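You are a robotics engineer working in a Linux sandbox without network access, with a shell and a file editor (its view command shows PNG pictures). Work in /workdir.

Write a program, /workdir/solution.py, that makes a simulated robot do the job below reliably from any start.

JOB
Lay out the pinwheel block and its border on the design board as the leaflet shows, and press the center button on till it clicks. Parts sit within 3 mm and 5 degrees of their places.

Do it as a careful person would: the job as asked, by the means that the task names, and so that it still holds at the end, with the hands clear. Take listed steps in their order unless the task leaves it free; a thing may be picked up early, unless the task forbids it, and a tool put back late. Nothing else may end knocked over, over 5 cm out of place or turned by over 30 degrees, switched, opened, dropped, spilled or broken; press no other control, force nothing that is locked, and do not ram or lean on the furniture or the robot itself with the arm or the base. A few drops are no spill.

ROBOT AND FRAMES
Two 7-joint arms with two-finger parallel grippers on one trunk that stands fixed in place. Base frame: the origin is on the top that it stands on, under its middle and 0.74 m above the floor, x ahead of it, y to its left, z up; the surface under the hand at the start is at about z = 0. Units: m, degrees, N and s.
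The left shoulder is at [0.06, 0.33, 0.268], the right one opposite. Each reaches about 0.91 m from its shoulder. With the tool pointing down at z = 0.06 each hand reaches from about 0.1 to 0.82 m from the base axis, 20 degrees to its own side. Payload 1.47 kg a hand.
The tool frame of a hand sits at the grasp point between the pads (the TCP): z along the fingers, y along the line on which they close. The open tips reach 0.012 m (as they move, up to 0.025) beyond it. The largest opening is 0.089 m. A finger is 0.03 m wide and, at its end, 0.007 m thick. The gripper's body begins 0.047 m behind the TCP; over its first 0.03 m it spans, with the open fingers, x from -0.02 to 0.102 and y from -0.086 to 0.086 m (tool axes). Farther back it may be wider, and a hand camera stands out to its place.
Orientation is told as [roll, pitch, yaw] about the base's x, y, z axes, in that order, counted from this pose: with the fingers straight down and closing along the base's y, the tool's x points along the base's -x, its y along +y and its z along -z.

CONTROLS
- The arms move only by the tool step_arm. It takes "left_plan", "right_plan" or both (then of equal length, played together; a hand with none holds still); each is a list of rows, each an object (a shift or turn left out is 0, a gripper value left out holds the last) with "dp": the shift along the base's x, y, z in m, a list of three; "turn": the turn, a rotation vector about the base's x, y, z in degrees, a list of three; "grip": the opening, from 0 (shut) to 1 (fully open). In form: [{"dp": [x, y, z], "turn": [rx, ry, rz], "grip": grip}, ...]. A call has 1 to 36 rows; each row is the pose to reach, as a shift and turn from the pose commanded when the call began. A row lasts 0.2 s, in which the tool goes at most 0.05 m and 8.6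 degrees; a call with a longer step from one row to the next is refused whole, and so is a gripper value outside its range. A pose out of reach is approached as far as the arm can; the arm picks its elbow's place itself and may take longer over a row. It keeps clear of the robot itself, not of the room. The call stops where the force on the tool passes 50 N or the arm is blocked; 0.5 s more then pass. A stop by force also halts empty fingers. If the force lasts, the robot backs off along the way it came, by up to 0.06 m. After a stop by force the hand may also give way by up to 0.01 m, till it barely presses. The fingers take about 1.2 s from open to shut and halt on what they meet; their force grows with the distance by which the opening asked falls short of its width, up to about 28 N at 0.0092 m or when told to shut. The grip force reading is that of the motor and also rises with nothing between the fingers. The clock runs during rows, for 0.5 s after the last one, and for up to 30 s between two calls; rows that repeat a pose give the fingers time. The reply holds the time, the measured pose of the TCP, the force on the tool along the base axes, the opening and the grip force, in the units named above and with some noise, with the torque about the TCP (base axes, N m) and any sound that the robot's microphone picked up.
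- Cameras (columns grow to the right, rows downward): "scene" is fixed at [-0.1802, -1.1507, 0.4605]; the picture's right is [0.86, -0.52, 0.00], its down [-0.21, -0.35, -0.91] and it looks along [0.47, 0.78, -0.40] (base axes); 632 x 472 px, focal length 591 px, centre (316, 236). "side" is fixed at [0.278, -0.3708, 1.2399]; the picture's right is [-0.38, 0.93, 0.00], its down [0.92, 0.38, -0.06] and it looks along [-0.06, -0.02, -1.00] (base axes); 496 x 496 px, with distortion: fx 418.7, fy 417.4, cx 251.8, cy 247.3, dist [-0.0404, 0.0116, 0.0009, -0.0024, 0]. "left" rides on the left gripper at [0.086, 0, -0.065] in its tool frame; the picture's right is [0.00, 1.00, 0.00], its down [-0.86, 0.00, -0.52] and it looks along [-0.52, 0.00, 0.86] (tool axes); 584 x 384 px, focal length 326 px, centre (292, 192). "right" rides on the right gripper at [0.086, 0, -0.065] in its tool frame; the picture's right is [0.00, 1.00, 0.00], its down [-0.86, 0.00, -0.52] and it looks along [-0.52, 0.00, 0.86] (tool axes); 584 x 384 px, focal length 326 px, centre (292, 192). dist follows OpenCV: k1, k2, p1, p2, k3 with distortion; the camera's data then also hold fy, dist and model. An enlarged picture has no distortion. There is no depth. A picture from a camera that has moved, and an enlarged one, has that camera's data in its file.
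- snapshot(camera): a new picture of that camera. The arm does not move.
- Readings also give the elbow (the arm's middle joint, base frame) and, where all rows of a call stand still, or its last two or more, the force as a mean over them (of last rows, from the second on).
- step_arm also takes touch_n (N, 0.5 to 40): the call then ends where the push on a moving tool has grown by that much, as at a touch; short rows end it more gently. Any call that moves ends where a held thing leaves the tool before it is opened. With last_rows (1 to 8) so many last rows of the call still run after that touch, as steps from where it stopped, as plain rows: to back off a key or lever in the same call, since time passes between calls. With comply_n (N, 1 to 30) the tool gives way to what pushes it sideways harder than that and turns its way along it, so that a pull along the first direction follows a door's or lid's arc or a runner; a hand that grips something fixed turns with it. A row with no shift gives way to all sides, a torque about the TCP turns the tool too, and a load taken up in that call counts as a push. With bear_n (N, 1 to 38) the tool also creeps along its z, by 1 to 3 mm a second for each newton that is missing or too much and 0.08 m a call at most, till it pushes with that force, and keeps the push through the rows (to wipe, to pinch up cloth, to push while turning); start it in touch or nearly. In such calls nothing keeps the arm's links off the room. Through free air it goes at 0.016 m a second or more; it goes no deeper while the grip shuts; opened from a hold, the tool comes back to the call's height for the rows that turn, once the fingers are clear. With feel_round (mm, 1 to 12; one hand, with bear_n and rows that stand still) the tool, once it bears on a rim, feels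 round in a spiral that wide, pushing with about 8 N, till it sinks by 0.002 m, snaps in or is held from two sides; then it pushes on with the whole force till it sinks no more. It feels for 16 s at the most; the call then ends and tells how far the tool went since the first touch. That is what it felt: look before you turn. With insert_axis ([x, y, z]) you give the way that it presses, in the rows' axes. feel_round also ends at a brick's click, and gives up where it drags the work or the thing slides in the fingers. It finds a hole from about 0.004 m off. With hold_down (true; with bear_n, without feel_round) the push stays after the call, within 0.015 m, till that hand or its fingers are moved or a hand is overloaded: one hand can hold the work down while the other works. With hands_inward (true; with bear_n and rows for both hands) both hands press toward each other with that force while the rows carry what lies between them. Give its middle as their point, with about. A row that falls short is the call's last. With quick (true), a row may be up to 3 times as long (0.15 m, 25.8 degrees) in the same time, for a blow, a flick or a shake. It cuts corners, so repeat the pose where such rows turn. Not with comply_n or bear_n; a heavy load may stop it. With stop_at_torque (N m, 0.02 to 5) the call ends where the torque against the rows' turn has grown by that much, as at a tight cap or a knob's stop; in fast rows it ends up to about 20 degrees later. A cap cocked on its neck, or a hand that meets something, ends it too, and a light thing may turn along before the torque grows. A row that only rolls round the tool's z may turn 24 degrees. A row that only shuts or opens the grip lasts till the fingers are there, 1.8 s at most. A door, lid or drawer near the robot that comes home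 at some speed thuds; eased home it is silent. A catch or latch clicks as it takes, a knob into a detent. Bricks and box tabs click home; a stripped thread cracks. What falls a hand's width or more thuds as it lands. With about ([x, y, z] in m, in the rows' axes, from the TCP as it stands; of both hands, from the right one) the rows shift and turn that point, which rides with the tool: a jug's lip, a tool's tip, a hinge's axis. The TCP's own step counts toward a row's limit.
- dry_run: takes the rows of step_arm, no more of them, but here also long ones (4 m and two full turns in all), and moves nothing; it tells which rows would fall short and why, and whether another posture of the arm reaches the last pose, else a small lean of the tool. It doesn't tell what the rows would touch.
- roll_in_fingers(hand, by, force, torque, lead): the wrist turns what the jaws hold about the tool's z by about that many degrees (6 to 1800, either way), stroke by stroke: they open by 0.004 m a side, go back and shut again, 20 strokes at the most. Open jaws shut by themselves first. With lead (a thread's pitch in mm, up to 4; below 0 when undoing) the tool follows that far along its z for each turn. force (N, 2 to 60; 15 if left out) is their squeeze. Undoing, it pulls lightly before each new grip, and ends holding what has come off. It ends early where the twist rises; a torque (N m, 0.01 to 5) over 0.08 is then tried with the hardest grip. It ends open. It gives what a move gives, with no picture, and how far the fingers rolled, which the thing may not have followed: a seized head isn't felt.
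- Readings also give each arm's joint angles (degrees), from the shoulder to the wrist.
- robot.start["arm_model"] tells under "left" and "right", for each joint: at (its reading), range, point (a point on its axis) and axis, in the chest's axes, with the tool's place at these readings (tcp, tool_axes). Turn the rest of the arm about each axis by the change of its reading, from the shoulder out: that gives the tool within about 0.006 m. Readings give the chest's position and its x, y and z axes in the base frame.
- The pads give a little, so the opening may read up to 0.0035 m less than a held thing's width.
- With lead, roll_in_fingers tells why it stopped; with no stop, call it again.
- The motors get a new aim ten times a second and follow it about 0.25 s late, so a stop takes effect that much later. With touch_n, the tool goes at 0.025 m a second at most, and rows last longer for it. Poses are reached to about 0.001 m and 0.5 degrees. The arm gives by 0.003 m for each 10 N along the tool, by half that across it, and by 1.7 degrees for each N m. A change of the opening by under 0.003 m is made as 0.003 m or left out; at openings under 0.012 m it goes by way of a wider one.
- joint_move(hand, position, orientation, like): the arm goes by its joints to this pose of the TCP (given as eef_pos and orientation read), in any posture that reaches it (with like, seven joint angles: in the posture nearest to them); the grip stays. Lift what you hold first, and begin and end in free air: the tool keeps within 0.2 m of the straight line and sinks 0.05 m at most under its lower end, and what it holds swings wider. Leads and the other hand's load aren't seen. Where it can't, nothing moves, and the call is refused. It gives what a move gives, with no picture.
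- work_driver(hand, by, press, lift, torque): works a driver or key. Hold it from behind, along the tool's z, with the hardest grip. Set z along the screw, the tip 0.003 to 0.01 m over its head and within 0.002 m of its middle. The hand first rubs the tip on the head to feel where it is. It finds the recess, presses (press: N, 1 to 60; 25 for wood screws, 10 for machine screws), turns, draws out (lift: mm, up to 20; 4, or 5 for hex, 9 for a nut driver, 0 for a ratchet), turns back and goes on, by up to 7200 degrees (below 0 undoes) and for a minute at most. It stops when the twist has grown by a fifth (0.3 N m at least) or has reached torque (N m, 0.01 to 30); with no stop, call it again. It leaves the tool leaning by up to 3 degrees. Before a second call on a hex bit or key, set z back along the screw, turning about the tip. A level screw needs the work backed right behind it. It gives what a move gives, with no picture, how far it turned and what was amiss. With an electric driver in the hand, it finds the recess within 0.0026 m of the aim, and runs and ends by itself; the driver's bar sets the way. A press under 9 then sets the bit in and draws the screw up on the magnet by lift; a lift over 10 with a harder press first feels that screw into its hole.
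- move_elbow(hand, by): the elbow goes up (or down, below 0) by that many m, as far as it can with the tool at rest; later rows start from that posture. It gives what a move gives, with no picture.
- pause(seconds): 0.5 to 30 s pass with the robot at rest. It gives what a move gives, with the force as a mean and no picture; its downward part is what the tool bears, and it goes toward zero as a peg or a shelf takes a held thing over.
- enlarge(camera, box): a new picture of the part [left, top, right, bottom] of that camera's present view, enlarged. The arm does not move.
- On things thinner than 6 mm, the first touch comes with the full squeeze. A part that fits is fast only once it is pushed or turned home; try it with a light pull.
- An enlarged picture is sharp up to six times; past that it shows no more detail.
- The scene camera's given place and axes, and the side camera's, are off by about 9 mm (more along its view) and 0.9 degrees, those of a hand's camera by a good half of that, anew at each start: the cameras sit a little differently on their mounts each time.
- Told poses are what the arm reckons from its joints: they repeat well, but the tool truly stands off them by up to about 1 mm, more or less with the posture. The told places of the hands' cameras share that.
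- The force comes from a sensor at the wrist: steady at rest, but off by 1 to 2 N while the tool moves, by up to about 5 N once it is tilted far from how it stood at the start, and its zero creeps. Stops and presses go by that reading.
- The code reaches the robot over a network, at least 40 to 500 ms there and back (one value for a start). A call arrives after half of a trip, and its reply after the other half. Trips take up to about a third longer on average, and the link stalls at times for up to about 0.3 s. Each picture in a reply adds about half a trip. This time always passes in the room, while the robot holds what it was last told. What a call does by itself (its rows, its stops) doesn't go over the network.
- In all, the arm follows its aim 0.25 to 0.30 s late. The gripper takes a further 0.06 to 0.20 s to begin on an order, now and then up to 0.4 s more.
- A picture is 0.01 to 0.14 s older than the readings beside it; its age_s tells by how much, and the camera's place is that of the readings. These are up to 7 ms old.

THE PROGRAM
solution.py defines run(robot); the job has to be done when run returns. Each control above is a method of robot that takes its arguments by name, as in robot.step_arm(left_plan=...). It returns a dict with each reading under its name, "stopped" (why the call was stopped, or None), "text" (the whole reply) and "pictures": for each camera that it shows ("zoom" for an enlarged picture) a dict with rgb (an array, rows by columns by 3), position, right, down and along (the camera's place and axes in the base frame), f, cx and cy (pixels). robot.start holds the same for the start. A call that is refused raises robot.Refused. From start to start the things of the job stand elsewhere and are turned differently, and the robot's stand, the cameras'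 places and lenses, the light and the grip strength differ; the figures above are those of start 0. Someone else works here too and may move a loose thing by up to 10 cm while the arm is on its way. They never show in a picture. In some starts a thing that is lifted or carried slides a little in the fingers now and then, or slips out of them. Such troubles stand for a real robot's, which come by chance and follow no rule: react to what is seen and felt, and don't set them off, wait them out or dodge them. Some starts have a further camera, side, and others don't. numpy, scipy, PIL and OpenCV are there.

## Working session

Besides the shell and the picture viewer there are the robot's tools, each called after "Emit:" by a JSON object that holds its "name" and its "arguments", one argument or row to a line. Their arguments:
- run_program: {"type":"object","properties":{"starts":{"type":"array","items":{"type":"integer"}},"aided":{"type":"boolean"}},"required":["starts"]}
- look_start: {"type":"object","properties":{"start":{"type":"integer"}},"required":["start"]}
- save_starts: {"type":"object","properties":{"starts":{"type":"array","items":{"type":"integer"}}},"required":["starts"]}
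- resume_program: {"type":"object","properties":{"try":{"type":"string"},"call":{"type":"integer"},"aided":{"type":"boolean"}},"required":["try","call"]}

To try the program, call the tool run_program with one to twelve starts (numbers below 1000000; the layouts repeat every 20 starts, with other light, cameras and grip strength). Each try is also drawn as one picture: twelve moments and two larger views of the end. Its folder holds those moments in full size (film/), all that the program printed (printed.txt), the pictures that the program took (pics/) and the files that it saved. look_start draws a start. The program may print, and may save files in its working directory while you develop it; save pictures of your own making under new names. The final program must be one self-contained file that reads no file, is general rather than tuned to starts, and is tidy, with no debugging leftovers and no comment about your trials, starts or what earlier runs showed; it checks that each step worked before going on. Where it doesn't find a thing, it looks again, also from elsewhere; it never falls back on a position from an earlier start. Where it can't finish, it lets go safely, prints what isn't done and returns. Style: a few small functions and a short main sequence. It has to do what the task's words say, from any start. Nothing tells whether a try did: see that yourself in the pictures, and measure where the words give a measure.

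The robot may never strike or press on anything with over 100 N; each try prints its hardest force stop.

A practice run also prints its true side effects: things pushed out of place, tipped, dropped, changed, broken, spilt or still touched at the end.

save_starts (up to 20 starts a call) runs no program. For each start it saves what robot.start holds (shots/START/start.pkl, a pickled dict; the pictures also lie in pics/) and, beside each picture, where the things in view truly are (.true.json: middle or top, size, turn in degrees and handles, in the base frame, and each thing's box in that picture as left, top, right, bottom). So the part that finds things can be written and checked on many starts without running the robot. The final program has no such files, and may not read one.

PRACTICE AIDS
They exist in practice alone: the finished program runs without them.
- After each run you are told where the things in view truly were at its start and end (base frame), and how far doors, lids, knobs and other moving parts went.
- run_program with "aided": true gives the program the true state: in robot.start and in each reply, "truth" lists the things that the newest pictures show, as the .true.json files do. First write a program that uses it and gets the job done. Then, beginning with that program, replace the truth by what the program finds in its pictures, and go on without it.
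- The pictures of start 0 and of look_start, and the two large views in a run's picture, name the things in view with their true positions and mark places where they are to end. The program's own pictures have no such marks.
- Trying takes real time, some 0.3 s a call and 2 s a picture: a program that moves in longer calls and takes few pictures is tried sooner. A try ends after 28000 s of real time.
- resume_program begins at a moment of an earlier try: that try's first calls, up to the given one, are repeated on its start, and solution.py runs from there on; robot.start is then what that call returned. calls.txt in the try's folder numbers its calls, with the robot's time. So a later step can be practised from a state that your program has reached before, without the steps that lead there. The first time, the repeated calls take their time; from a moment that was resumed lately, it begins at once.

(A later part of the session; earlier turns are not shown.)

```bash
cd /workdir && cp final_030.py solution.py && cat src/a_geometry.py src/b_vision.py
```

```text
"""Lays out the pinwheel block and its border on the design board and presses the button on.

Lengths are in metres, angles in radians and poses are 4 x 4 matrices in the base frame.
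A hand's frame has its origin at the TCP, z up the fingers and the camera on its -x side.
"""
from collections import namedtuple

import cv2
import numpy as np
from numpy.linalg import inv, norm
from scipy.ndimage import gaussian_filter1d
from scipy.optimize import least_squares, linear_sum_assignment
from scipy.spatial import KDTree
from scipy.spatial.transform import Rotation

DEG = np.pi / 180


class Trouble(Exception):
    """A step did not go as it should."""


# ---------------------------------------------------------------- poses

def frame(x=0.0, y=0.0, z=0.0, yaw=0.0, lean=0.0):
    """The pose at x, y, z, turned by yaw and then pitched by lean; takes arrays too."""
    x, y, z, yaw, lean = np.broadcast_arrays(x, y, z, yaw, lean)
    c, s, cl, sl, o = np.cos(yaw), np.sin(yaw), np.cos(lean), np.sin(lean), np.zeros(x.shape)
    cells = [c * cl, -s, c * sl, x, s * cl, c, s * sl, y, -sl, o, cl, z, o, o, o, o + 1]
    return np.stack(cells, -1).reshape(x.shape + (4, 4))


def grid(*axes):
    return [values.ravel() for values in np.meshgrid(*axes, indexing="ij")]


def carry(pose, points):
    """Points given in a pose's frame, in the base frame."""
    return points @ np.swapaxes(pose[..., :3, :3], -1, -2) + pose[..., None, :3, 3]


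def nudged(pose, step):
    """The pose shifted by step[:3] and turned about its origin by the rotation vector step[3:]."""
    result = pose.copy()
    result[:3, 3] += step[:3]
    result[:3, :3] = Rotation.from_rotvec(step[3:]).as_matrix() @ pose[:3, :3]
    return result


def step_between(start, end):
    turn = Rotation.from_matrix(end[:3, :3] @ start[:3, :3].T).as_rotvec()
    return np.r_[end[:3, 3] - start[:3, 3], turn]


def line(start, end, stride):
    """Poses along the straight way to the end, at most a stride and 8 degrees apart."""
    step = step_between(start, end)
    count = int(max(norm(step[:3]) / stride, norm(step[3:]) / (8 * DEG))) + 1
    return [nudged(start, step * share) for share in np.arange(1, count + 1) / count]


def raised(pose, height):
    return frame(z=height) @ pose


def apart(a, b):
    return norm(a[..., :2, 3] - b[..., :2, 3], axis=-1)


def alike(poses, pose):
    """From 0 to 1: how near these poses come to that one, whatever their height."""
    return np.exp(-(apart(poses, pose) / 0.04) ** 2 - 8 * (1 - poses[..., :3, 0] @ pose[:3, 0]))


def yaw_of(pose):
    return np.arctan2(-pose[..., 0, 1], pose[..., 1, 1])


def level(pose):
    return frame(*pose[:3, 3], yaw_of(pose))


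def ramp(value, low, high):
    return np.clip((value - low) / (high - low), 0, 1)


# ---------------------------------------------------------------- the things of the job

INNER, OUTER, RIM = 0.0762, 0.127, 0.139         # the board's ribs and edge, from its centre
FLOOR, RIB_TOP, RIM_TOP, HUB_TOP = 0.009, 0.013, 0.015, 0.018
PART_TOP, KNOB_TOP, KNOB_RADIUS = 0.009, 0.0225, 0.007
BUTTON_TOP, BUTTON_RADIUS = 0.013, 0.014
CARD_WIDTH, CARD_LENGTH, CARD_SLOPE = 0.425, 0.305, 60 * DEG

# One of the four pockets of each kind, as the leaflet shows them from above.
CELLS = {"red triangle": [(0, 0), (INNER, 0), (INNER, INNER)],
         "black triangle": [(0, 0), (INNER, INNER), (0, INNER)],
         "orange strip": [(INNER, -INNER), (OUTER, -INNER), (OUTER, INNER), (INNER, INNER)],
         "black square": [(INNER, INNER), (OUTER, INNER), (OUTER, OUTER), (INNER, OUTER)]}

# What sets a thing off from its surroundings: weights of red, green and blue, and the most that counts.
DARKER, REDDER, YELLOWER, BROWNER = (-1, 0, 0, 0), (1, -1.3, 0, 9), (0.2, 1, -1.4, 9), (1.5, -1.8, 0, 0.3)

Shape = namedtuple("Shape", "colour contrast corners edges top symmetry places")
Part = namedtuple("Part", "kind pose fit")


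def edge_points(corners, inset, top, bottom, rounding):
    """Rows of x, y, outward normal, top, bottom and rounding along a polygon's sides."""
    rows = []
    for a, b in zip(corners, np.roll(corners, -1, 0)):
        length = norm(b - a)
        count, ends = max(1, int(length / 0.004)), min(0.12, 0.009 / length)
        normal = np.array([b[1] - a[1], a[0] - b[0]]) / length
        for share in ends + (1 - 2 * ends) * (np.arange(count) + 0.5) / count:
            rows.append([*(a + share * (b - a) - inset * normal), *normal, top, bottom, rounding])
    return np.array(rows)


def circle(radius, count):
    angles = (np.arange(count) + 0.5) * 2 * np.pi / count
    return radius * np.c_[np.cos(angles), np.sin(angles)]


def at_height(points, z):
    return np.c_[points, np.full(len(points), z)]


def patch_shape(kind, symmetry):
    """A patch with its knob at the origin, and its places in the board's frame."""
    colour, cell = kind.split()[0], np.array(CELLS[kind])
    corners = cell - cell.mean(0)
    places = frame(yaw=np.arange(4) * 90 * DEG) @ frame(*cell.mean(0), FLOOR)
    edges = edge_points(corners, 0.0006, PART_TOP, 0.0045, 0.001)
    return Shape(colour, DARKER if colour == "black" else REDDER, corners, edges, PART_TOP, symmetry, places)


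def board_shape():
    corners = circle(RIM * 2 ** 0.5, 4)
    edges = [edge_points(corners, 0, RIM_TOP, 0, 0.0005)]
    for turn in frame(yaw=np.arange(4) * 90 * DEG):
        for cell in CELLS.values():
            pocket = np.array(cell[::-1]) @ turn[:2, :2].T
            edges.append(edge_points(pocket, -0.0015, RIB_TOP, FLOOR, 0.0003))
    return Shape("any", BROWNER, corners, np.vstack(edges), RIM_TOP, 4, None)


def laid_shape(laid):
    """The edges of the red and orange parts among those laid, which are given in the board's frame."""
    outlines = [carry(part.pose, at_height(SHAPES[part.kind].corners, 0))[:, :2] for part in laid]
    edges = np.vstack([np.zeros((0, 7))] + [edge_points(outline, 0.0006, HUB_TOP, RIB_TOP, 0.001) for part, outline
                                            in zip(laid, outlines) if SHAPES[part.kind].contrast == REDDER])
    for edge in edges:
        beyond = edge[:2] + 0.003 * edge[2:4]
        if abs(beyond).max() > OUTER or any(cv2.pointPolygonTest(np.float32(o), beyond, False) > 0 for o in outlines):
            edge[5] = HUB_TOP - 0.002
    return Shape("any", REDDER, None, edges, HUB_TOP, 1, None)


def button_shape():
    corners = circle(BUTTON_RADIUS, 32)
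    edges = edge_points(corners, 0, BUTTON_TOP, 0, 0.002)
    return Shape("orange", YELLOWER, corners, edges, BUTTON_TOP, 24, frame(z=[HUB_TOP + 0.001]))


BOARD = board_shape()
SHAPES = {"red triangle": patch_shape("red triangle", 1),           # in the leaflet's order
          "black triangle": patch_shape("black triangle", 1),
          "orange strip": patch_shape("orange strip", 2),
          "black square": patch_shape("black square", 4),
          "button": button_shape()}


def twins(shape, pose):
    """The poses in which the shape looks the same."""
    return pose @ frame(yaw=np.linspace(0, 2 * np.pi, shape.symmetry, endpoint=False))


def nearest_twin(shape, pose, like):
    poses = twins(shape, pose)
    return poses[(poses[:, :3, 0] @ like[:3, 0]).argmax()]


def within(shape, pose, place, distance, angle):
    """Whether the shape lies that near to the place."""
    miss = step_between(place, nearest_twin(shape, pose, place))
    return norm(miss[:3]) < distance and (norm(miss[3:5]) if shape.symmetry > 4 else norm(miss[3:])) < angle


def footprint(kind, pose):
    """Points round a part's foot."""
    shape = SHAPES[kind]
    return carry(pose, at_height(np.vstack([shape.corners, shape.edges[::2, :2]]), 0))


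def solids(kind, pose):
    """The convex pieces of a part, each as its corner points."""
    shape = SHAPES[kind]
    prisms = [(shape.corners, 0, shape.top)]
    if kind != "button":
        prisms.append((circle(KNOB_RADIUS, 8), PART_TOP, KNOB_TOP))
    return [carry(pose, np.vstack([at_height(c, low), at_height(c, high)])) for c, low, high in prisms]


def on_card(across, up):
    """Points of the leaflet's face, in a frame at the middle of its foot."""
    across, up = np.broadcast_arrays(across, up)
    return np.c_[up * np.cos(CARD_SLOPE), across - CARD_WIDTH / 2, up * np.sin(CARD_SLOPE)]


def off_board(board, spots):
    """How far these x, y lie outside the board's edge."""
    return abs((spots - board[:2, 3]) @ board[:2, :2]).max(-1) - RIM


# ---------------------------------------------------------------- pictures

FINGER = np.array([(x * side, y, z) for side in (-1, 1) for x, y, z in
                   [(0.013, 0, -0.025), (0.013, 0.007, -0.025), (0.016, 0.015, -0.008),
                    (0.018, -0.001, 0.035), (0.018, 0.021, 0.035)]])


class Camera:
    """What is learnt about a hand camera: how it sits on its mount and how it shows the table."""

    def __init__(self):
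        self.mount = np.eye(4)
        self.greys = []

    def note_grey(self, rgb):
        pixels = cv2.blur(rgb, (5, 5))[:240:4, ::4].reshape(-1, 3) + 1.0
        red, blue = np.log(pixels[:, 0] / pixels[:, 1]), np.log(pixels[:, 1] / pixels[:, 2])
        self.greys.append(pixels[(abs(red) < 0.25) & (abs(blue) < 0.2) & (pixels[:, 1] > 60)])
        self.grey = np.median(np.vstack(self.greys + [[(128, 128, 128)]]), 0).astype(np.float32)


class View:
    """One picture of a hand camera."""

    def __init__(self, picture, camera, hand, opening):
        self.picture, self.camera, self.hand = picture, camera, hand
        self.told = frame(*picture["position"])
        axes = np.column_stack([picture[axis] for axis in ("right", "down", "along")])
        self.told[:3, :3] = Rotation.from_matrix(axes).as_matrix()
        self.colours = {}
        self.fingers = [carry(hand, (FINGER + (0, opening / 2, 0)) * (1, side, 1)) for side in (-1, 1)]

    @property
    def pose(self):
        return self.told @ self.camera.mount

    @property
    def rgb(self):
        return self.picture["rgb"].astype(np.float32) / self.camera.grey

    def pixels(self, points):
        local = (points - self.pose[:3, 3]) @ self.pose[:3, :3]
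        centre = np.array([self.picture["cx"], self.picture["cy"]]) - 0.5
        return centre + self.picture["f"] * local[..., :2] / np.maximum(local[..., 2:], 0.01)

    def ground(self, pixels, z):
        """Where the rays through these pixels meet the height z."""
        centre = np.array([self.picture["cx"], self.picture["cy"]]) - 0.5
        rays = at_height((pixels - centre) / self.picture["f"], 1) @ self.pose[:3, :3].T
        return self.pose[:3, 3] + rays * (z - self.pose[2, 3]) / np.minimum(rays[:, 2:], -0.1)

    def reaches(self, points):
        """Whether these points on the table are near enough to make out a part there."""
        return norm(points[..., :2] - self.pose[:2, 3], axis=-1) < 1.6 * self.pose[2, 3]

    def sample(self, image, points):
        pixels = self.pixels(points).astype(np.float32)
        return np.concatenate([cv2.remap(image, pixels[i:i + 30000], None, cv2.INTER_LINEAR)
                               for i in range(0, len(pixels), 30000)])

    def free(self, covers=()):
        """1 where neither the fingers nor the covering solids are in the way, else 0."""
        mask = np.ones(self.picture["rgb"].shape[:2], np.float32)
        for solid in [*self.fingers, *covers]:
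            cv2.fillConvexPoly(mask, cv2.convexHull(self.pixels(solid).round().astype(np.int32)), 0)
        return cv2.erode(mask, np.ones((7, 7)), borderValue=0)

    def colour(self, name):
        """How much each pixel looks like that colour, from -1 to 1."""
        maps = self.colours
        if not maps:
            r, g, b = cv2.split(cv2.GaussianBlur(self.rgb, (0, 0), 0.8) + 0.03)
            red, yellow = np.log(r / g), np.log(g / b)
            maps["orange"] = ramp(red, 0.4, 0.65) * ramp(yellow, 0.6, 0.95)
            maps["red"] = ramp(red, 0.3, 0.5) * ramp(yellow, 0.5, 0.3)
            maps["black"] = ramp(r, 0.38, 0.26) * ramp(red, 0.5, 0.35)
            maps["wood"] = ramp(yellow, 0.12, 0.25) * ramp(red, 0.03, 0.12) * (1 - sum(maps.values())).clip(0)
            maps["any"] = sum(maps.values()).clip(0, 1)
        return 2 * maps[name] - 1


def match(views, colour, poses, inside, outside, covers=(), weight=0.5):
    """For each pose, from -1 to 1: how well the colour shows on its inside points and not outside."""
    points = carry(poses, np.vstack([inside, outside]))
    total = seen = 0
    for view in views:
        free = view.free(covers)
        values = view.sample(np.dstack([view.colour(colour) * free, free]), points)
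        total, seen = total + values[..., 0], seen + values[..., 1]
    shown = total / np.maximum(seen, 1)
    return weight * shown[:, :len(inside)].mean(1) - (1 - weight) * shown[:, len(inside):].mean(1)


def beside_edges(edges, distance, z):
    return at_height(edges[:, :2] + distance * edges[:, 2:4], z)


def edge_gaps(view, shape, pose, reach, covers):
    """The shape's outline in sight: its points, their normals, the gaps from them to the
    nearest edges in the picture, how clear those edges are and the size of a pixel there."""
    if len(shape.edges) == 0:
        return np.zeros((0, 9))
    eye = carry(inv(pose), view.pose[None, :3, 3])[0]
    spot, normal, (top, bottom, rounding) = shape.edges[:, :2], shape.edges[:, 2:4], shape.edges[:, 4:].T
    facing = ((eye[:2] - spot) * normal).sum(1) > 0
    rounding = np.where(facing, np.minimum(rounding, 0.001), rounding)
    core = np.c_[spot - rounding[:, None] * normal, np.where(facing, bottom + rounding, top - rounding)]
    along = at_height(normal[:, ::-1] * (-1, 1), 0)
    out = np.cross(along, eye - core)
    out /= norm(out, axis=1)[:, None]
    points = carry(pose, core + rounding[:, None] * out)
    seen = view.sample(view.free(covers), points[:, None])[:, 0] > 0.99
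    if seen.sum() < 5:
        return np.zeros((0, 9))
    points, out, along = points[seen], out[seen] @ pose[:3, :3].T, along[seen] @ pose[:3, :3].T
    pixel = 1e-4 / norm(view.pixels(points + 1e-4 * out) - view.pixels(points), axis=1)
    span = max(2.5, reach / np.median(pixel))
    steps = np.arange(-np.ceil(span) - 2, np.ceil(span) + 2.1, 0.5)
    lines = points[:, None] + (pixel[:, None] * steps)[..., None] * out[:, None]
    signal = np.minimum(view.rgb @ np.float32(shape.contrast[:3]), shape.contrast[3])
    profile = sum(view.sample(signal, lines + (k * pixel[:, None] * along)[:, None]) for k in (-1.5, 0, 1.5)) / 3
    drop = -2 * gaussian_filter1d(profile, 1.6, axis=1, order=1)
    best = (drop * np.exp(-0.7 * (steps / span) ** 2))[:, 3:-3].argmax(1) + 3
    before, peak, after = (drop[np.arange(len(best)), best + k] for k in (-1, 0, 1))
    fine = np.clip((before - after) / np.minimum(2 * (before - 2 * peak + after), -1e-9), -1, 1)
    return np.c_[points, out, (steps[best] + 0.5 * fine) * pixel, ramp(peak, 0.008, 0.025), pixel]


def refine(views, shape, pose, reach, height=1e-5, tilt=1e-5, covers=(), also=()):
    """Fits the shape's outline to the edges within reach, and with it further shapes, each with its covers;
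    height and tilt tell how unsure the pose is in those. Returns the pose and the share of the outline
    in sight that lies on an edge."""
    slack, moved = np.array([0.02, 0.02, height, tilt, tilt, 0.3]), np.zeros(6)
    for reach in np.r_[np.geomspace(reach, 0.001, 4), 0.001]:
        rows = np.vstack([edge_gaps(view, outline, pose, reach, hidden) for view in views
                          for outline, hidden in [(shape, covers), *also]])
        if len(rows) == 0:
            return pose, 0.0
        points, out, (gap, clear, pixel) = rows[:, :3], rows[:, 3:6], rows[:, 6:].T
        slopes = np.c_[out, np.cross(points - pose[:3, 3], out)]
        noise, step = 0.0003 + 0.5 * pixel, np.zeros(6)
        for _ in range(10):
            weight = clear / noise ** 2 / (1 + ((gap - slopes @ step) / np.maximum(reach / 4, noise / 2)) ** 2)
            step = np.linalg.solve((slopes.T * weight) @ slopes + np.diag(slack ** -2),
                                   slopes.T @ (weight * gap) - moved / slack ** 2)
        moved, pose = moved + step, nudged(pose, step)
    return pose, np.mean(clear * (abs(gap - slopes @ step) < noise))


def calibrate(views, board, least):
    """Fits the cameras' mounts to where the views show the board, which at least so many
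    cameras have to see; returns the board's pose."""
    cameras, sights = list({view.camera: None for view in views}), []
    for view in views:
        if view.sample(view.free(), carry(board, at_height(circle(0.1, 16), 0))[:, None]).mean() > 0.4:
            rough = refine([view], BOARD, board, 0.012, 0.002, 0.005)[0]
            pose, fit = refine([view], BOARD, rough, 0.004, 0.01, 0.03)
            if fit > 0.6:
                sights.append((view, inv(view.pose) @ pose))
    if len({view.camera for view, _ in sights}) < least:
        raise Trouble("the board is not in sight")

    def errors(values):
        for camera, step in zip(cameras, values[3:].reshape(-1, 6)):
            camera.mount = nudged(np.eye(4), step)
        board = frame(*values[:2], 0, values[2])
        misses = [step_between(board, view.pose @ seen) / (view.pose[2, 3] / 0.2) for view, seen in sights]
        return np.r_[(misses / np.array([1, 1, 0.3, 2, 2, 2]) * 1000).ravel(), values[3:] / 0.008]

    best = least_squares(errors, np.r_[board[:2, 3], yaw_of(board), np.zeros(6 * len(cameras))],
                         loss="soft_l1", x_scale=0.001).x
    errors(best)
    return frame(*best[:2], 0, best[2])


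def find_board(views):
    """A rough pose of the board: the square of its size that stands out most from the table."""
    rim = edge_points(BOARD.corners, 0, 0, 0, 0)[::8]
    inside = np.vstack([beside_edges(rim, -d, RIM_TOP) for d in (0.015, 0.07)])
    outside = beside_edges(rim, 0.015, 0.005)
    poses = frame(*grid(np.arange(0.15, 0.65, 0.02), np.arange(-0.6, 0.6, 0.02), 0, np.arange(-40, 50, 10) * DEG))
    rough = poses[match(views, "any", poses, inside, outside).argmax()]
    near = np.arange(-0.02, 0.021, 0.004)
    poses = rough @ frame(*grid(near, near, 0, np.arange(-10, 11, 2) * DEG))
    inside, outside = beside_edges(rim, -0.008, RIM_TOP), beside_edges(rim, 0.008, 0.005)
    return poses[match(views, "any", poses, inside, outside).argmax()]


def find_leaflet(views, board):
    """The pose of the leaflet's foot behind the board, by its drawings."""
    drawings = [(0.06, 0.065, 0.04), (0.165, 0.071, 0.025), (0.266, 0.058, 0.042), (0.37, 0.058, 0.02),
                (0.057, 0.193, 0.015), (0.368, 0.193, 0.02)]
    inside = np.vstack([on_card(*(np.array(grid(*[[-half, 0, half]] * 2)).T + middle).T)
                        for *middle, half in drawings])
    outside = np.vstack([on_card(*grid([0.004, 0.113, 0.212, 0.322, 0.42], np.linspace(0.02, 0.23, 7))),
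                         on_card(np.linspace(0.02, 0.4, 12), 0.147)])
    best = frame(*board[:2, 3]) @ frame(RIM + 0.09)
    for reach in ((0.10, 0.35, 15 * DEG), (0.015, 0.015, 4 * DEG)):
        counts = (17, 57, 9) if reach[0] > 0.05 else (9, 9, 9)
        x, y, yaw = (np.linspace(-r, r, n) for r, n in zip(reach, counts))
        poses = best @ frame(*grid(x, y, 0, yaw))
        scores = match(views, "any", poses, inside, outside)
        best = poses[scores.argmax()]
    if scores.max() < 0.3:
        raise Trouble("the leaflet is not in sight")
    return best


def middle_points(kind):
    """Points round a part's middle that show its colour, and points that do not."""
    if kind == "button":
        return at_height(circle(0.01, 12), BUTTON_TOP), at_height(circle(0.026, 12), BUTTON_TOP / 2)
    return at_height(circle(0.016, 16), PART_TOP), at_height(circle(0.004, 6), KNOB_TOP - 0.002)


def colour_fit(views, shape, poses, covers):
    inside, outside = (beside_edges(shape.edges, d, shape.top * 0.8) for d in (-0.004, 0.005))
    inside = np.vstack([inside] + [at_height(shape.corners * 0.78, shape.top)] * 3)
    return match(views, shape.colour, poses, inside, outside, covers, weight=0.75)


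def offset_from(view, kind, place, covers):
    """How far the knob, or the button, shows from that place, and how clearly it shows."""
    shape, near, ring = SHAPES[kind], np.arange(-0.006, 0.0061, 0.0005), circle(1, 32)
    radius, low, high = (BUTTON_RADIUS, 0, BUTTON_TOP) if kind == "button" else (KNOB_RADIUS, PART_TOP, KNOB_TOP)
    facing = ring @ carry(inv(place), view.pose[None, :3, 3])[0, :2] > 0
    inner, outer = (np.c_[ring * (radius + d), np.where(facing, low, high - 0.002)] for d in (-0.001, 0.001))
    poses = place @ frame(*grid(near, near))
    scores = match([view], shape.colour, poses, *((inner, outer) if kind == "button" else (outer, inner)), covers)
    best = poses[scores > scores.max() - 0.03].mean(0)
    face = match([view], shape.colour, place[None], beside_edges(shape.edges, -0.005, shape.top), inner, covers, 1)
    return apart(best, place), min(scores.max(), face[0])


def peaks(poses, scores, least):
    """The poses that score best in their neighbourhood, best first, with their scores."""
    while scores.max() > least:
        pose = poses[scores.argmax()]
        yield pose, scores.max()
        scores = np.where(apart(poses, pose) < 0.022, least, scores)


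def guess_poses(view, kind, board, covers):
    """Rough poses of the parts of that kind that the view shows lying flat on the table."""
    shape, near = SHAPES[kind], np.arange(-0.006, 0.0061, 0.002)
    middle = view.colour("orange" if kind == "button" else "wood") * view.free(covers)
    spots = view.ground(np.argwhere(middle[::2, ::2] > 0)[:, ::-1] * 2, BUTTON_TOP if kind == "button" else KNOB_TOP)
    spots = np.unique((spots[:, :2] / 0.002).round(), axis=0) * 0.002
    spots = spots[view.reaches(spots) & (off_board(board, spots) > 0.01)]
    if len(spots) == 0:
        return
    poses = frame(*spots.T)
    for spot, _ in peaks(poses, match([view], shape.colour, poses, *middle_points(kind), covers), 0.45):
        guesses = spot @ frame(*grid(near, near, 0, np.arange(0, 360 / shape.symmetry, 6) * DEG))
        fits = colour_fit([view], shape, guesses, covers)
        if fits.max() > 0.6:
            yield guesses[fits.argmax()]


def measure(view, kind, guess, covers):
    pose, edge_fit = refine([view], SHAPES[kind], guess, 0.004, covers=covers)
    return Part(kind, pose, (edge_fit + colour_fit([view], SHAPES[kind], np.array([guess, pose]), covers).max()) / 2)


def distinct(parts):
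    """The part that fits best at each spot, best first."""
    kept = []
    for part in sorted(parts, key=lambda part: -part.fit):
        if all(apart(part.pose, other.pose) > 0.025 for other in kept):
            kept.append(part)
    return kept


def neighbours(part, others):
    """The solids of the patches that lie so near that they may blend with the part's outline."""
    near = [other for other in others if other.kind != "button" and 0.025 < apart(part.pose, other.pose) < 0.1]
    return [solid for other in near for solid in solids(other.kind, other.pose)]


def find_parts(view, kinds, board, covers):
    """The parts of these kinds that the view shows lying flat on the table, alone or side by side."""
    guesses = [(kind, guess) for kind in kinds for guess in guess_poses(view, kind, board, covers)]
    parts = [measure(view, kind, guess, covers) for kind, guess in guesses]
    best = distinct(parts)
    for part, (kind, guess) in zip(parts, guesses):
        yield part
        if part.fit < 0.9 and neighbours(part, best):
            yield measure(view, kind, guess, covers + neighbours(part, best))


def find_fallen(views, kind, spot, covers):
    """The parts of that kind near that x, y, however they lie on other things, from several views."""
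    shape, near = SHAPES[kind], np.arange(-0.15, 0.151, 0.003)
    poses = frame(*spot) @ frame(*grid(near, near, np.arange(0, 0.04, 0.003)))
    scores = match(views, shape.colour, poses, *middle_points(kind), covers)
    side, tilt, yaw = grid(np.arange(0, 360, 30), [0, 8, 16, 24, 32], np.arange(0, 360 / shape.symmetry, 8))
    turns = frame(z=0.015, yaw=side * DEG, lean=tilt * DEG) @ frame(z=-0.015, yaw=(yaw - side) * DEG)
    for middle, score in peaks(poses, scores, 0.55):
        fits = colour_fit(views, shape, middle @ turns, covers) - tilt / 1000
        knob = carry(middle, np.array([(0, 0, KNOB_TOP)]))[None]
        if fits.max() < 0.55 or sum(view.sample(view.free(covers), knob)[0, 0] for view in views) < 1.5:
            continue
        guesses = middle @ turns[(-fits).argsort()[:6]]
        refined = [refine(views, shape, guess, 0.005, 0.004, 0.15, covers) for guess in guesses]
        pose, edge_fit = max(refined, key=lambda found: found[1])
        log('  fallen', middle[:3, 3] * 1e3, score, fits.max(), edge_fit, pose[:3, 3] * 1e3, np.arccos(pose[2, 2]) / DEG)  #DEV
        yield Part(kind, pose, (score + edge_fit + fits.max()) / 3)
```

```bash
cd /workdir && cat src/c_motion.py src/d_job.py
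```

```text
# ---------------------------------------------------------------- room for the arms

SHOULDERS = {"left": np.array([0.06, 0.33]), "right": np.array([0.06, -0.33])}
SHOULDER_HEIGHT, FINGER_TIP, WRIST, WRIST_OFFSET, FULL_OPENING = 0.268, 0.0245, 0.247, 0.076, 0.089
POSTS = [(0.06, 0.33, 0.058), (0.06, -0.33, 0.058), (-0.03, 0.0, 0.065)]       # arm bases and mast
HAND_BALLS = np.array([(0, 0, -0.005, 0.025), (0, 0.043, 0.05, 0.025), (0, -0.043, 0.05, 0.025),
                       (0, 0.022, 0.105, 0.035), (0, -0.022, 0.105, 0.035), (0.028, 0, 0.105, 0.03),
                       (-0.09, 0, 0.08, 0.03), (0, 0, 0.17, 0.045), (0, 0, 0.24, 0.05)])
HIGH, TOO_HARD = 0.39, 30


def polar(hand, pose):
    """Radius and bearing from the shoulder, height, twist of the wrist and lean of a hand's pose."""
    x, y = np.moveaxis(pose[..., :2, 3] - SHOULDERS[hand], -1, 0)
    bearing = np.arctan2(y, x)
    twist = (yaw_of(pose) - bearing) % (2 * np.pi)
    return np.stack([np.hypot(x, y), bearing, pose[..., 2, 3], twist, -np.arcsin(pose[..., 2, 0])], -1)


def from_polar(hand, state):
    radius, bearing, z, twist, lean = np.moveaxis(state, -1, 0)
    x, y = SHOULDERS[hand]
    return frame(x + radius * np.cos(bearing), y + radius * np.sin(bearing), z, bearing + twist, lean)


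def through(states, count):
    """States along straight legs between the given ones (the last axis but one), count a leg."""
    legs = np.linspace(states[..., :-1, :], states[..., 1:, :], count, axis=-2)
    return legs.reshape(states.shape[:-2] + (-1, 5))


def rows_needed(states):
    """How many rows each step between neighbouring states takes."""
    radius, bearing, z, twist, lean = np.moveaxis(np.diff(states, axis=-2), -1, 0)
    shift = norm([radius, bearing * states[..., 1:, 0], z], axis=0)
    return np.maximum(shift / 0.04, np.hypot(bearing + twist, lean) / (7.5 * DEG))


def effort(hand, start, end):
    """The length of a move, on the scale of Room.strain."""
    return 0.025 * rows_needed(np.stack(np.broadcast_arrays(polar(hand, start), polar(hand, end)), -2))[..., 0]


class Room:
    """Where the hands may go: clear of the leaflet and the robot, and low only over the job's things."""

    def __init__(self):
        self.leaflet, self.sides, self.depth = None, (-1.0, 1.0), 1.0
        self.spots = np.zeros((0, 2))       # where things of the job have been seen
        self.failures = {hand: [] for hand in SHOULDERS}

    def card(self):
        corners = on_card([0, CARD_WIDTH, CARD_WIDTH, 0], [0, 0, CARD_LENGTH, CARD_LENGTH])
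        return carry(self.leaflet, corners)

    def take_in(self, spots):
        """Makes the low ground reach a little beyond these x, y too."""
        self.spots = np.vstack([self.spots, *spots])
        x, y = self.spots.T
        self.sides = (y.min() - 0.11, y.max() + 0.11)
        self.depth = max(self.leaflet[0, 3] + 0.19, x.max() + 0.06)

    def distance(self, points):
        x, y, z = np.moveaxis(points, -1, 0)
        gaps = [np.maximum(np.hypot(x - px, y - py) - radius, z - 0.3) for px, py, radius in POSTS]
        gaps += [self.depth - x, np.maximum(np.minimum(y - self.sides[0], self.sides[1] - y), z - 0.31)]
        if self.leaflet is not None:
            x, y, z = np.moveaxis((points - self.leaflet[:3, 3]) @ self.leaflet[:3, :3], -1, 0)
            face = np.maximum(z * np.cos(CARD_SLOPE) - x * np.sin(CARD_SLOPE), z - CARD_LENGTH * np.sin(CARD_SLOPE))
            side = abs(y) - CARD_WIDTH / 2
            gaps.append(np.where(np.minimum(face, side) > 0, np.hypot(face, side), np.maximum(face, side)))
        return np.min(gaps, axis=0)

    def strain(self, hand, poses, load=()):
        """How awkward these poses are for the arm: 0 if easy, over TOO_HARD if not to be tried."""
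        balls = np.vstack([HAND_BALLS] + [(*corner, -0.01) for corner in load])
        centres = carry(poses, balls[:, :3])
        wrist = poses[..., :3, 3] + WRIST * poses[..., :3, 2] - (*SHOULDERS[hand], SHOULDER_HEIGHT)
        radius = norm(wrist[..., :2], axis=-1)
        joint = poses[..., :3, 3] + WRIST * poses[..., :3, 2] - WRIST_OFFSET * wrist * (1, 1, 0) / radius[..., None]
        gap = np.minimum((self.distance(centres) - balls[:, 3]).min(-1), self.distance(joint) - 0.06)
        folded = np.hypot(radius - WRIST_OFFSET, wrist[..., 2])
        twist, lean = np.moveaxis(polar(hand, poses)[..., 3:], -1, 0)
        other = norm(poses[..., :2, 3] - SHOULDERS[hand] * (1, -1), axis=-1)
        excess = [(0.03 - gap) / 0.005, (0.27 - other) / 0.02,
                  (radius - 0.45) / 0.2, (0.16 - folded) / 0.006, (folded - 0.6) / 0.007,
                  (abs(twist - np.pi) - 140 * DEG) / (4 * DEG), lean / (12 * DEG), -lean / (9 * DEG)]
        again = sum(alike(poses, pose) for pose in self.failures[hand])
        return (np.clip(excess, 0, None) ** 2).sum(0) + 12 * again

    def route(self, hand, start, end, load=()):
        """Poses, one a row, along the easiest of many ways between two poses."""
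        a, b = polar(hand, start), polar(hand, end)
        chance = np.random.default_rng(0)
        vias = a + (b - a) * np.sort(chance.uniform(-0.2, 1.2, (400, 2, 5)).clip(0, 1), axis=1)
        vias[..., :2] += chance.normal(0, (0.09, 0.2), (400, 2, 2))
        vias[0] = np.linspace(a, b, 4)[1:3]
        ways = through(np.concatenate([np.tile(a, (400, 1, 1)), vias, np.tile(b, (400, 1, 1))], axis=1), 20)
        strain = self.strain(hand, from_polar(hand, ways), load)
        rows = rows_needed(ways)
        best = ((rows * (1 + strain[:, 1:])).sum(1) + strain.max(1)).argmin()
        if strain[best].max() > max(TOO_HARD, *strain[best, [0, -1]]) + 5:
            raise Trouble("there is no clear way for the arm")
        done = np.r_[0, rows[best].cumsum()]
        marks = np.linspace(0, done[-1], int(done[-1]) + 2)[1:]
        return from_polar(hand, np.stack([np.interp(marks, done, values) for values in ways[best].T], -1))


# ---------------------------------------------------------------- moving and looking

class Arms:
    """The robot's controls in terms of poses; one hand works while the other is parked."""

    def __init__(self, robot, room):
        self.robot, self.room, self.reply, self.hand = robot, room, robot.start, "left"
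        self.robot = Spy(robot)  #DEV
        self.aims = {hand: self.measured(hand) for hand in SHOULDERS}
        self.cameras = {hand: Camera() for hand in SHOULDERS}
        self.clicked = False        # whether the button has been heard to snap on

    def measured(self, hand):
        pose = frame(*self.reply[hand + "_eef_pos"])
        pose[:3, :3] = Rotation.from_euler("xyz", self.reply[hand + "_orientation"], degrees=True).as_matrix()
        return pose

    @property
    def pose(self):
        return self.measured(self.hand)

    @property
    def opening(self):
        return self.reply[self.hand + "_gripper_width"]

    def call(self, control, **arguments):
        """Works one of the robot's controls and keeps its readings."""
        self.reply = getattr(self.robot, control)(**arguments)
        self.clicked |= "snap" in str(self.reply.get("heard"))

    def rows(self, poses, **extra):
        """Rows to these poses from the present aim, their turns counted on past half a turn."""
        rows, last = [], np.zeros(3)
        for pose in poses:
            shift, turn = np.split(step_between(self.aims[self.hand], pose), 2)
            if norm(turn - last) > np.pi:
                turn -= 2 * np.pi * turn / norm(turn)
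            last = turn
            rows.append({"dp": shift.tolist(), "turn": (turn / DEG).tolist(), **extra})
        return {self.hand + "_plan": rows}

    def follow(self, poses, opening=None, stride=0.045, **options):
        """Goes through the poses; returns why the arm stopped early, or None."""
        extra = {} if opening is None else {"grip": opening / FULL_OPENING}
        way = [self.aims[self.hand]]
        for pose in poses:
            way += line(way[-1], pose, stride)
        for chunk in np.array_split(np.array(way[1:] + way[-1:]), len(way) // 22 + 1):
            self.call("step_arm", **self.rows(chunk, **extra), **options)
            miss = step_between(chunk[-1], self.pose)
            if self.reply["stopped"]:
                self.aims[self.hand] = self.pose
                if "left the tool" in self.reply["stopped"]:
                    raise Trouble("the part slipped out of the fingers")
                return self.reply["stopped"]
            self.aims[self.hand] = nudged(chunk[-1], 0.25 * miss) if norm(miss[:3]) < 0.002 else chunk[-1]
        return None

    def trouble(self, what, pose):
        """The trouble to raise when a pose did not work; later plans keep away from that pose."""
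        self.room.failures[self.hand].append(pose)
        self.aims[self.hand] = self.pose
        return Trouble(what)

    def go(self, poses, opening=None):
        """Goes through the poses in free air and makes sure that the hand got there."""
        stopped = self.follow(poses, opening)
        miss = step_between(poses[-1], self.pose)
        if stopped or norm(miss[:3]) > 0.006 or norm(miss[3:]) > 4 * DEG:
            log('  short', miss * 1e3, self.reply['text'][-200:], {k: v for k, v in self.reply.items() if ' hand' in k})  #DEV
            raise self.trouble(stopped or "the arm fell short of its aim", poses[-1])

    def shift(self, end, opening=None):
        self.go([end], opening)

    def travel(self, end, opening=None, load=()):
        self.go([*self.room.route(self.hand, self.aims[self.hand], end, load)[:-1], end], opening)
        log('  J', self.hand, polar(self.hand, self.pose) / (1, DEG, 1, DEG, DEG), [int(j) for j in self.reply[self.hand + '_joint angles']], self.reply[self.hand + '_elbow'])  #DEV

    def feel(self, end, force=3, stride=0.004):
        """Goes slowly toward the pose; True if the hand touched something on the way."""
        return bool(self.follow([end], stride=stride, touch_n=force))

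    def grip(self, opening):
        """Opens or shuts the fingers; if they are stopped, they finish a little higher up."""
        self.call("step_arm", **{self.hand + "_plan": [{"grip": opening / FULL_OPENING}]})
        if self.reply["stopped"]:
            self.aims[self.hand] = self.pose
            self.follow([raised(self.pose, 0.001)] * 5, opening)

    def rise(self, height):
        if self.pose[2, 3] < height - 0.005:
            self.shift(raised(self.aims[self.hand], height - self.pose[2, 3]))

    def swing(self, bearing, twist):
        """Rises and swings round to that bearing by the joints, which sets the elbow upright."""
        radius, start, z, start_twist, _ = polar(self.hand, self.pose)
        if z < HIGH - 0.03:
            self.travel(from_polar(self.hand, np.array([np.clip(radius, 0.32, 0.45), start, HIGH, start_twist, 0])))
        twist = np.clip(twist, 40 * DEG, 320 * DEG)
        end = from_polar(self.hand, np.array([0.37, bearing, HIGH, twist, 0]))
        side = -np.sign(SHOULDERS[self.hand][1])
        like = [side * bearing / DEG, -19, 0, 108, 0, 91, side * (180 - twist / DEG)]
        try:
            self.call("joint_move", hand=self.hand, position=end[:3, 3].tolist(),
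                      orientation=[0, 0, yaw_of(end) / DEG], like=like)
            self.aims[self.hand] = self.pose
            log('  swing', self.hand, self.reply['stopped'], step_between(end, self.pose) * 1e3, [int(j) for j in self.reply[self.hand + '_joint angles']], self.reply['time_s'])  #DEV
        except self.robot.Refused:
            log('  swing refused')  #DEV
            self.travel(end)

    def park(self):
        self.swing(np.sign(SHOULDERS[self.hand][1]) * 80 * DEG, polar(self.hand, self.pose)[3])

    def get_ready(self):
        """Raises both hands and parks the left one."""
        for self.hand in ("right", "left"):
            self.rise(HIGH)
        self.park()
        self.hand = "right"

    def hands(self):
        """Both hands, the working one first."""
        return sorted(SHOULDERS, key=lambda hand: hand != self.hand)

    def use(self, hand, pose, afresh=False):
        """Makes this hand the working one, with its arm in a good posture to go to the pose."""
        if hand != self.hand:
            self.park()
            self.hand, afresh = hand, True
        _, bearing, _, twist, _ = polar(hand, pose)
        if afresh or abs(self.reply[hand + "_joint angles"][2]) > 70:
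            self.swing(np.clip(bearing, -55 * DEG, 55 * DEG), twist)

    def reach_for(self, spot):
        """Changes to the other hand if that x, y is far from the working one."""
        self.use(min(self.hands(), key=lambda hand: max(norm(spot - SHOULDERS[hand]), 0.6)), frame(*spot, yaw=np.pi))

    def settle(self):
        self.call("pause", seconds=0.5)

    def look(self):
        self.settle()
        picture = self.robot.snapshot(camera=self.hand)["pictures"][self.hand]
        note_picture(self)  #DEV
        return View(picture, self.cameras[self.hand], self.pose, self.opening)


# ---------------------------------------------------------------- what lies where

SWEEP = [(0.36, 0.55, 180), (0.38, 0.42, 90), (0.38, 0.08, 90), (0.34, 0.12, 180), (0.36, 0.0, 10)]
SWEEP_HEIGHT, LOOK_HEIGHT, CARRY_HEIGHT = 0.38, 0.08, 0.045
SURE, LIKELY = 0.7, 0.58    # the fits from which a part counts as found, and as worth a closer look


def lies_flat(part):
    return part.pose[2, 3] < 0.0035 and part.pose[2, 2] > np.cos(5 * DEG)


class Table:
    """What is known of the things on the table, and the looks that find it out."""

    def __init__(self, arms):
        self.arms, self.room = arms, arms.room
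        self.board = None           # its pose
        self.stale = True           # whether the whole table has to be looked at
        self.loose = []             # the parts that are still to be laid
        self.laid = set()           # kind and number of each place that is filled
        self.surveys = 0

    def places(self, kind):
        """The places of that kind that are still empty, by their number."""
        return {n: self.board @ place for n, place in enumerate(SHAPES[kind].places) if (kind, n) not in self.laid}

    def due(self):
        """The kind that the leaflet has next, or None when all is laid."""
        return next((kind for kind in SHAPES if self.missing(kind) > 0), None)

    def missing(self, kind):
        return len(SHAPES[kind].places) - sum(laid == kind for laid, _ in self.laid)

    def unseen(self, kind):
        return self.missing(kind) - sum(part.kind == kind for part in self.loose)

    def laid_parts(self):
        return [Part(kind, self.board @ SHAPES[kind].places[n], 1) for kind, n in self.laid]

    def knobs(self):
        return [solids(part.kind, part.pose)[-1] for part in self.laid_parts()]

    def ridges(self, part):
        """Points along the upper edges of the board and of all parts but this one."""
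        others = [other for other in self.loose + self.laid_parts() if other is not part]
        edges = [(self.board, BOARD)] + [(other.pose, SHAPES[other.kind]) for other in others]
        return np.vstack([carry(pose, shape.edges[:, [0, 1, 4]]) for pose, shape in edges]
                         + [solids(other.kind, other.pose)[-1] for other in others])

    def covers(self, parts=()):
        return [self.room.card()] + [solid for part in parts for solid in solids(part.kind, part.pose)]

    def sweep(self, ahead):
        """Pictures of the whole table from high up, with both hands."""
        arms, views = self.arms, []
        for hand in arms.hands():
            side = np.sign(SHOULDERS[hand][1])
            poses = [frame(x + ahead, y * side, SWEEP_HEIGHT, yaw * side * DEG) for x, y, yaw in SWEEP]
            arms.use(hand, poses[0], afresh=True)
            for pose in poses:
                arms.travel(pose, 0)
                views.append(arms.look())
                views[-1].camera.note_grey(views[-1].picture["rgb"])
        return views

    def look_around(self, spot, height, count, backs=(-0.01, 0.025)):
        """Pictures of that x, y by the working hand, each from another side and from one of these distances."""
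        arms, views = self.arms, []
        back, yaw, lean = grid(backs, np.arange(0, 360, 15) * DEG, np.array([0, -12, -24]) * DEG)
        poses = frame(*spot, height, yaw) @ frame(-back + height * np.tan(lean), lean=lean)
        cost = self.room.strain(arms.hand, poses)
        for _ in range(count):
            arms.travel(poses[(cost + effort(arms.hand, arms.pose, poses)).argmin()], 0)
            views.append(arms.look())
            cost += 3 * np.clip(0.7 + np.cos(yaw - yaw_of(arms.pose)), 0, None) + 8 * alike(poses, arms.pose)
        return views

    def look_at_board(self, board, height, count):
        return self.look_around(board[:2, 3], height, count, backs=(0.02, 0.07))

    def survey(self):
        """Finds the board, the leaflet and the parts."""
        self.stale, self.surveys = True, self.surveys + 1
        views = self.sweep((-0.04, 0.0, 0.07)[self.surveys % 3])
        board = find_board(views)
        if self.laid:
            self.board = nearest_twin(BOARD, board, self.board)
            self.arms.reach_for(board[:2, 3])
            self.note_board(self.look_at_board(board, 0.16, 2), reach=0.012)
        else:
            self.board = self.fit_cameras(views, board)
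        self.room.leaflet = find_leaflet(views, self.board)
        self.note_loose(views, least=SURE if self.surveys == 1 else LIKELY)
        self.stale = False
        if self.surveys > 1 and self.due() and self.unseen(self.due()) > 0:
            self.look_over(self.due(), self.board[:2, 3], 0.22)
        log('survey', self.board[:2, 3] * 1e3, yaw_of(self.board) / DEG, self.room.leaflet[:2, 3], len(self.loose), sorted(p.fit for p in self.loose)[:3], len(self.laid))  #DEV

    def fit_cameras(self, views, board):
        """Fits the cameras' mounts on the empty board, seen from high up and close by; returns its pose."""
        board, close = calibrate(views, board, 1), []
        hands = [hand for hand in self.arms.hands() if norm(board[:2, 3] - SHOULDERS[hand]) < 0.8]
        self.room.leaflet = find_leaflet(views, board)
        self.room.take_in(carry(board, at_height(BOARD.corners * 1.5, 0))[:, :2])
        for hand in hands:
            self.arms.use(hand, board)
            close += self.look_at_board(board, 0.12, 3)
        return calibrate(views + close, board, len(hands))

    def note_board(self, views, others=(), reach=0.005):
        """Measures the board in each view, and shifts the views to agree with the last."""
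        laid = laid_shape([Part(kind, SHAPES[kind].places[n], 1) for kind, n in self.laid if kind != "button"])
        covers, also = self.covers([*self.laid_parts(), *others]), [(laid, self.covers(others) + self.knobs())]
        fits = [(view, *refine([view], BOARD, self.board, reach, covers=covers, also=also)) for view in views]
        for view, board, fit in fits: log('  board', step_between(self.board, board)[:2] * 1e3, step_between(self.board, board)[5] / DEG, fit)  #DEV
        seen = [(view, board) for view, board, fit in fits if fit > 0.42]
        if not seen:
            self.stale = True
            raise Trouble("the board is no longer where it was")
        self.board = seen[-1][1]
        for view, board in seen:
            view.told = self.board @ inv(board) @ view.told

    def sits(self, views, kind, number):
        """Whether the view that shows it best has a part of that kind sitting in that place."""
        place = self.board @ SHAPES[kind].places[number]
        knobs = [solids(part.kind, part.pose)[-1] for part in self.laid_parts() if apart(part.pose, place) > 0.01]
        offset, clear = max((offset_from(view, kind, place, knobs) for view in views), key=lambda seen: seen[1])
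        log(' sits', kind, number, offset * 1e3, clear)  #DEV
        return offset < 0.0026 and clear > 0.5

    def amiss(self):
        """Goes over all laid parts; returns kind and number of one that does not sit in its place."""
        self.arms.reach_for(self.board[:2, 3])
        views = self.look_at_board(self.board, 0.16, 3)
        self.note_board(views)
        for kind, number in sorted(self.laid):
            if not self.sits(views, kind, number):
                close = self.look_around((self.board @ SHAPES[kind].places[number])[:2, 3], 0.12, 2)
                self.note_board(close)
                if not self.sits(close, kind, number):
                    return kind, number
        return None

    def note_loose(self, views, fallen=(), least=SURE):
        """Brings the list of loose parts up to date with these views."""
        kinds, covers = [kind for kind in SHAPES if self.missing(kind)], self.covers()
        seen = [part for view in views for part in find_parts(view, kinds, self.board, covers)]
        for part in self.loose:
            outline = carry(part.pose, at_height(SHAPES[part.kind].corners, PART_TOP))[:, None]
            if not any(view.reaches(outline).all() and view.sample(view.free(covers), outline).all() for view in views):
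                seen.append(part._replace(fit=SURE))
        self.loose = []
        for part in distinct([*seen, *fallen]):
            if part.fit >= least and self.unseen(part.kind) > 0:
                self.loose.append(part)
        self.room.take_in([part.pose[:2, 3] for part in self.loose])

    def is_new(self, part):
        """Whether this can be a part, and one that is not known yet."""
        return (part.pose[2, 3] > -0.002 and all(apart(part.pose, other.pose) > 0.02 for other in self.loose)
                and all(norm((part.pose - other.pose)[:3, 3]) > 0.008 for other in self.laid_parts()))

    def look_over(self, kind, spot, height):
        """Looks for a part round that x, y, on the table and on other things; True if it is found."""
        self.arms.reach_for(spot)
        views = self.look_around(spot, height, 3)
        if off_board(self.board, spot) < 0.03:
            self.note_board(views)
        fallen = find_fallen(views, kind, spot, self.covers() + self.knobs())
        self.note_loose(views, [part for part in fallen if self.is_new(part)])
        return self.unseen(kind) <= 0 or not all(map(lies_flat, self.loose))

    def search(self, kind, spot):
        """Looks for a part round that x, y from close by and from higher up; else the whole table is next."""
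        self.loose = [part for part in self.loose if lies_flat(part) and norm(part.pose[:2, 3] - spot) > 0.02]
        self.stale = not any(self.look_over(kind, spot, height) for height in (0.12, 0.24))

    def clearance(self, kind, poses):
        """How far a part of that kind that lay on the table in these poses would be from other things."""
        points = footprint(kind, poses)
        gaps = [off_board(self.board, points[..., :2]) - 0.08 * self.stale, self.room.distance(points)]
        if self.loose:
            others = KDTree(np.vstack([footprint(part.kind, part.pose) for part in self.loose]))
            gaps.append(others.query(points)[0])
        return np.min(gaps, axis=(0, 2))
```

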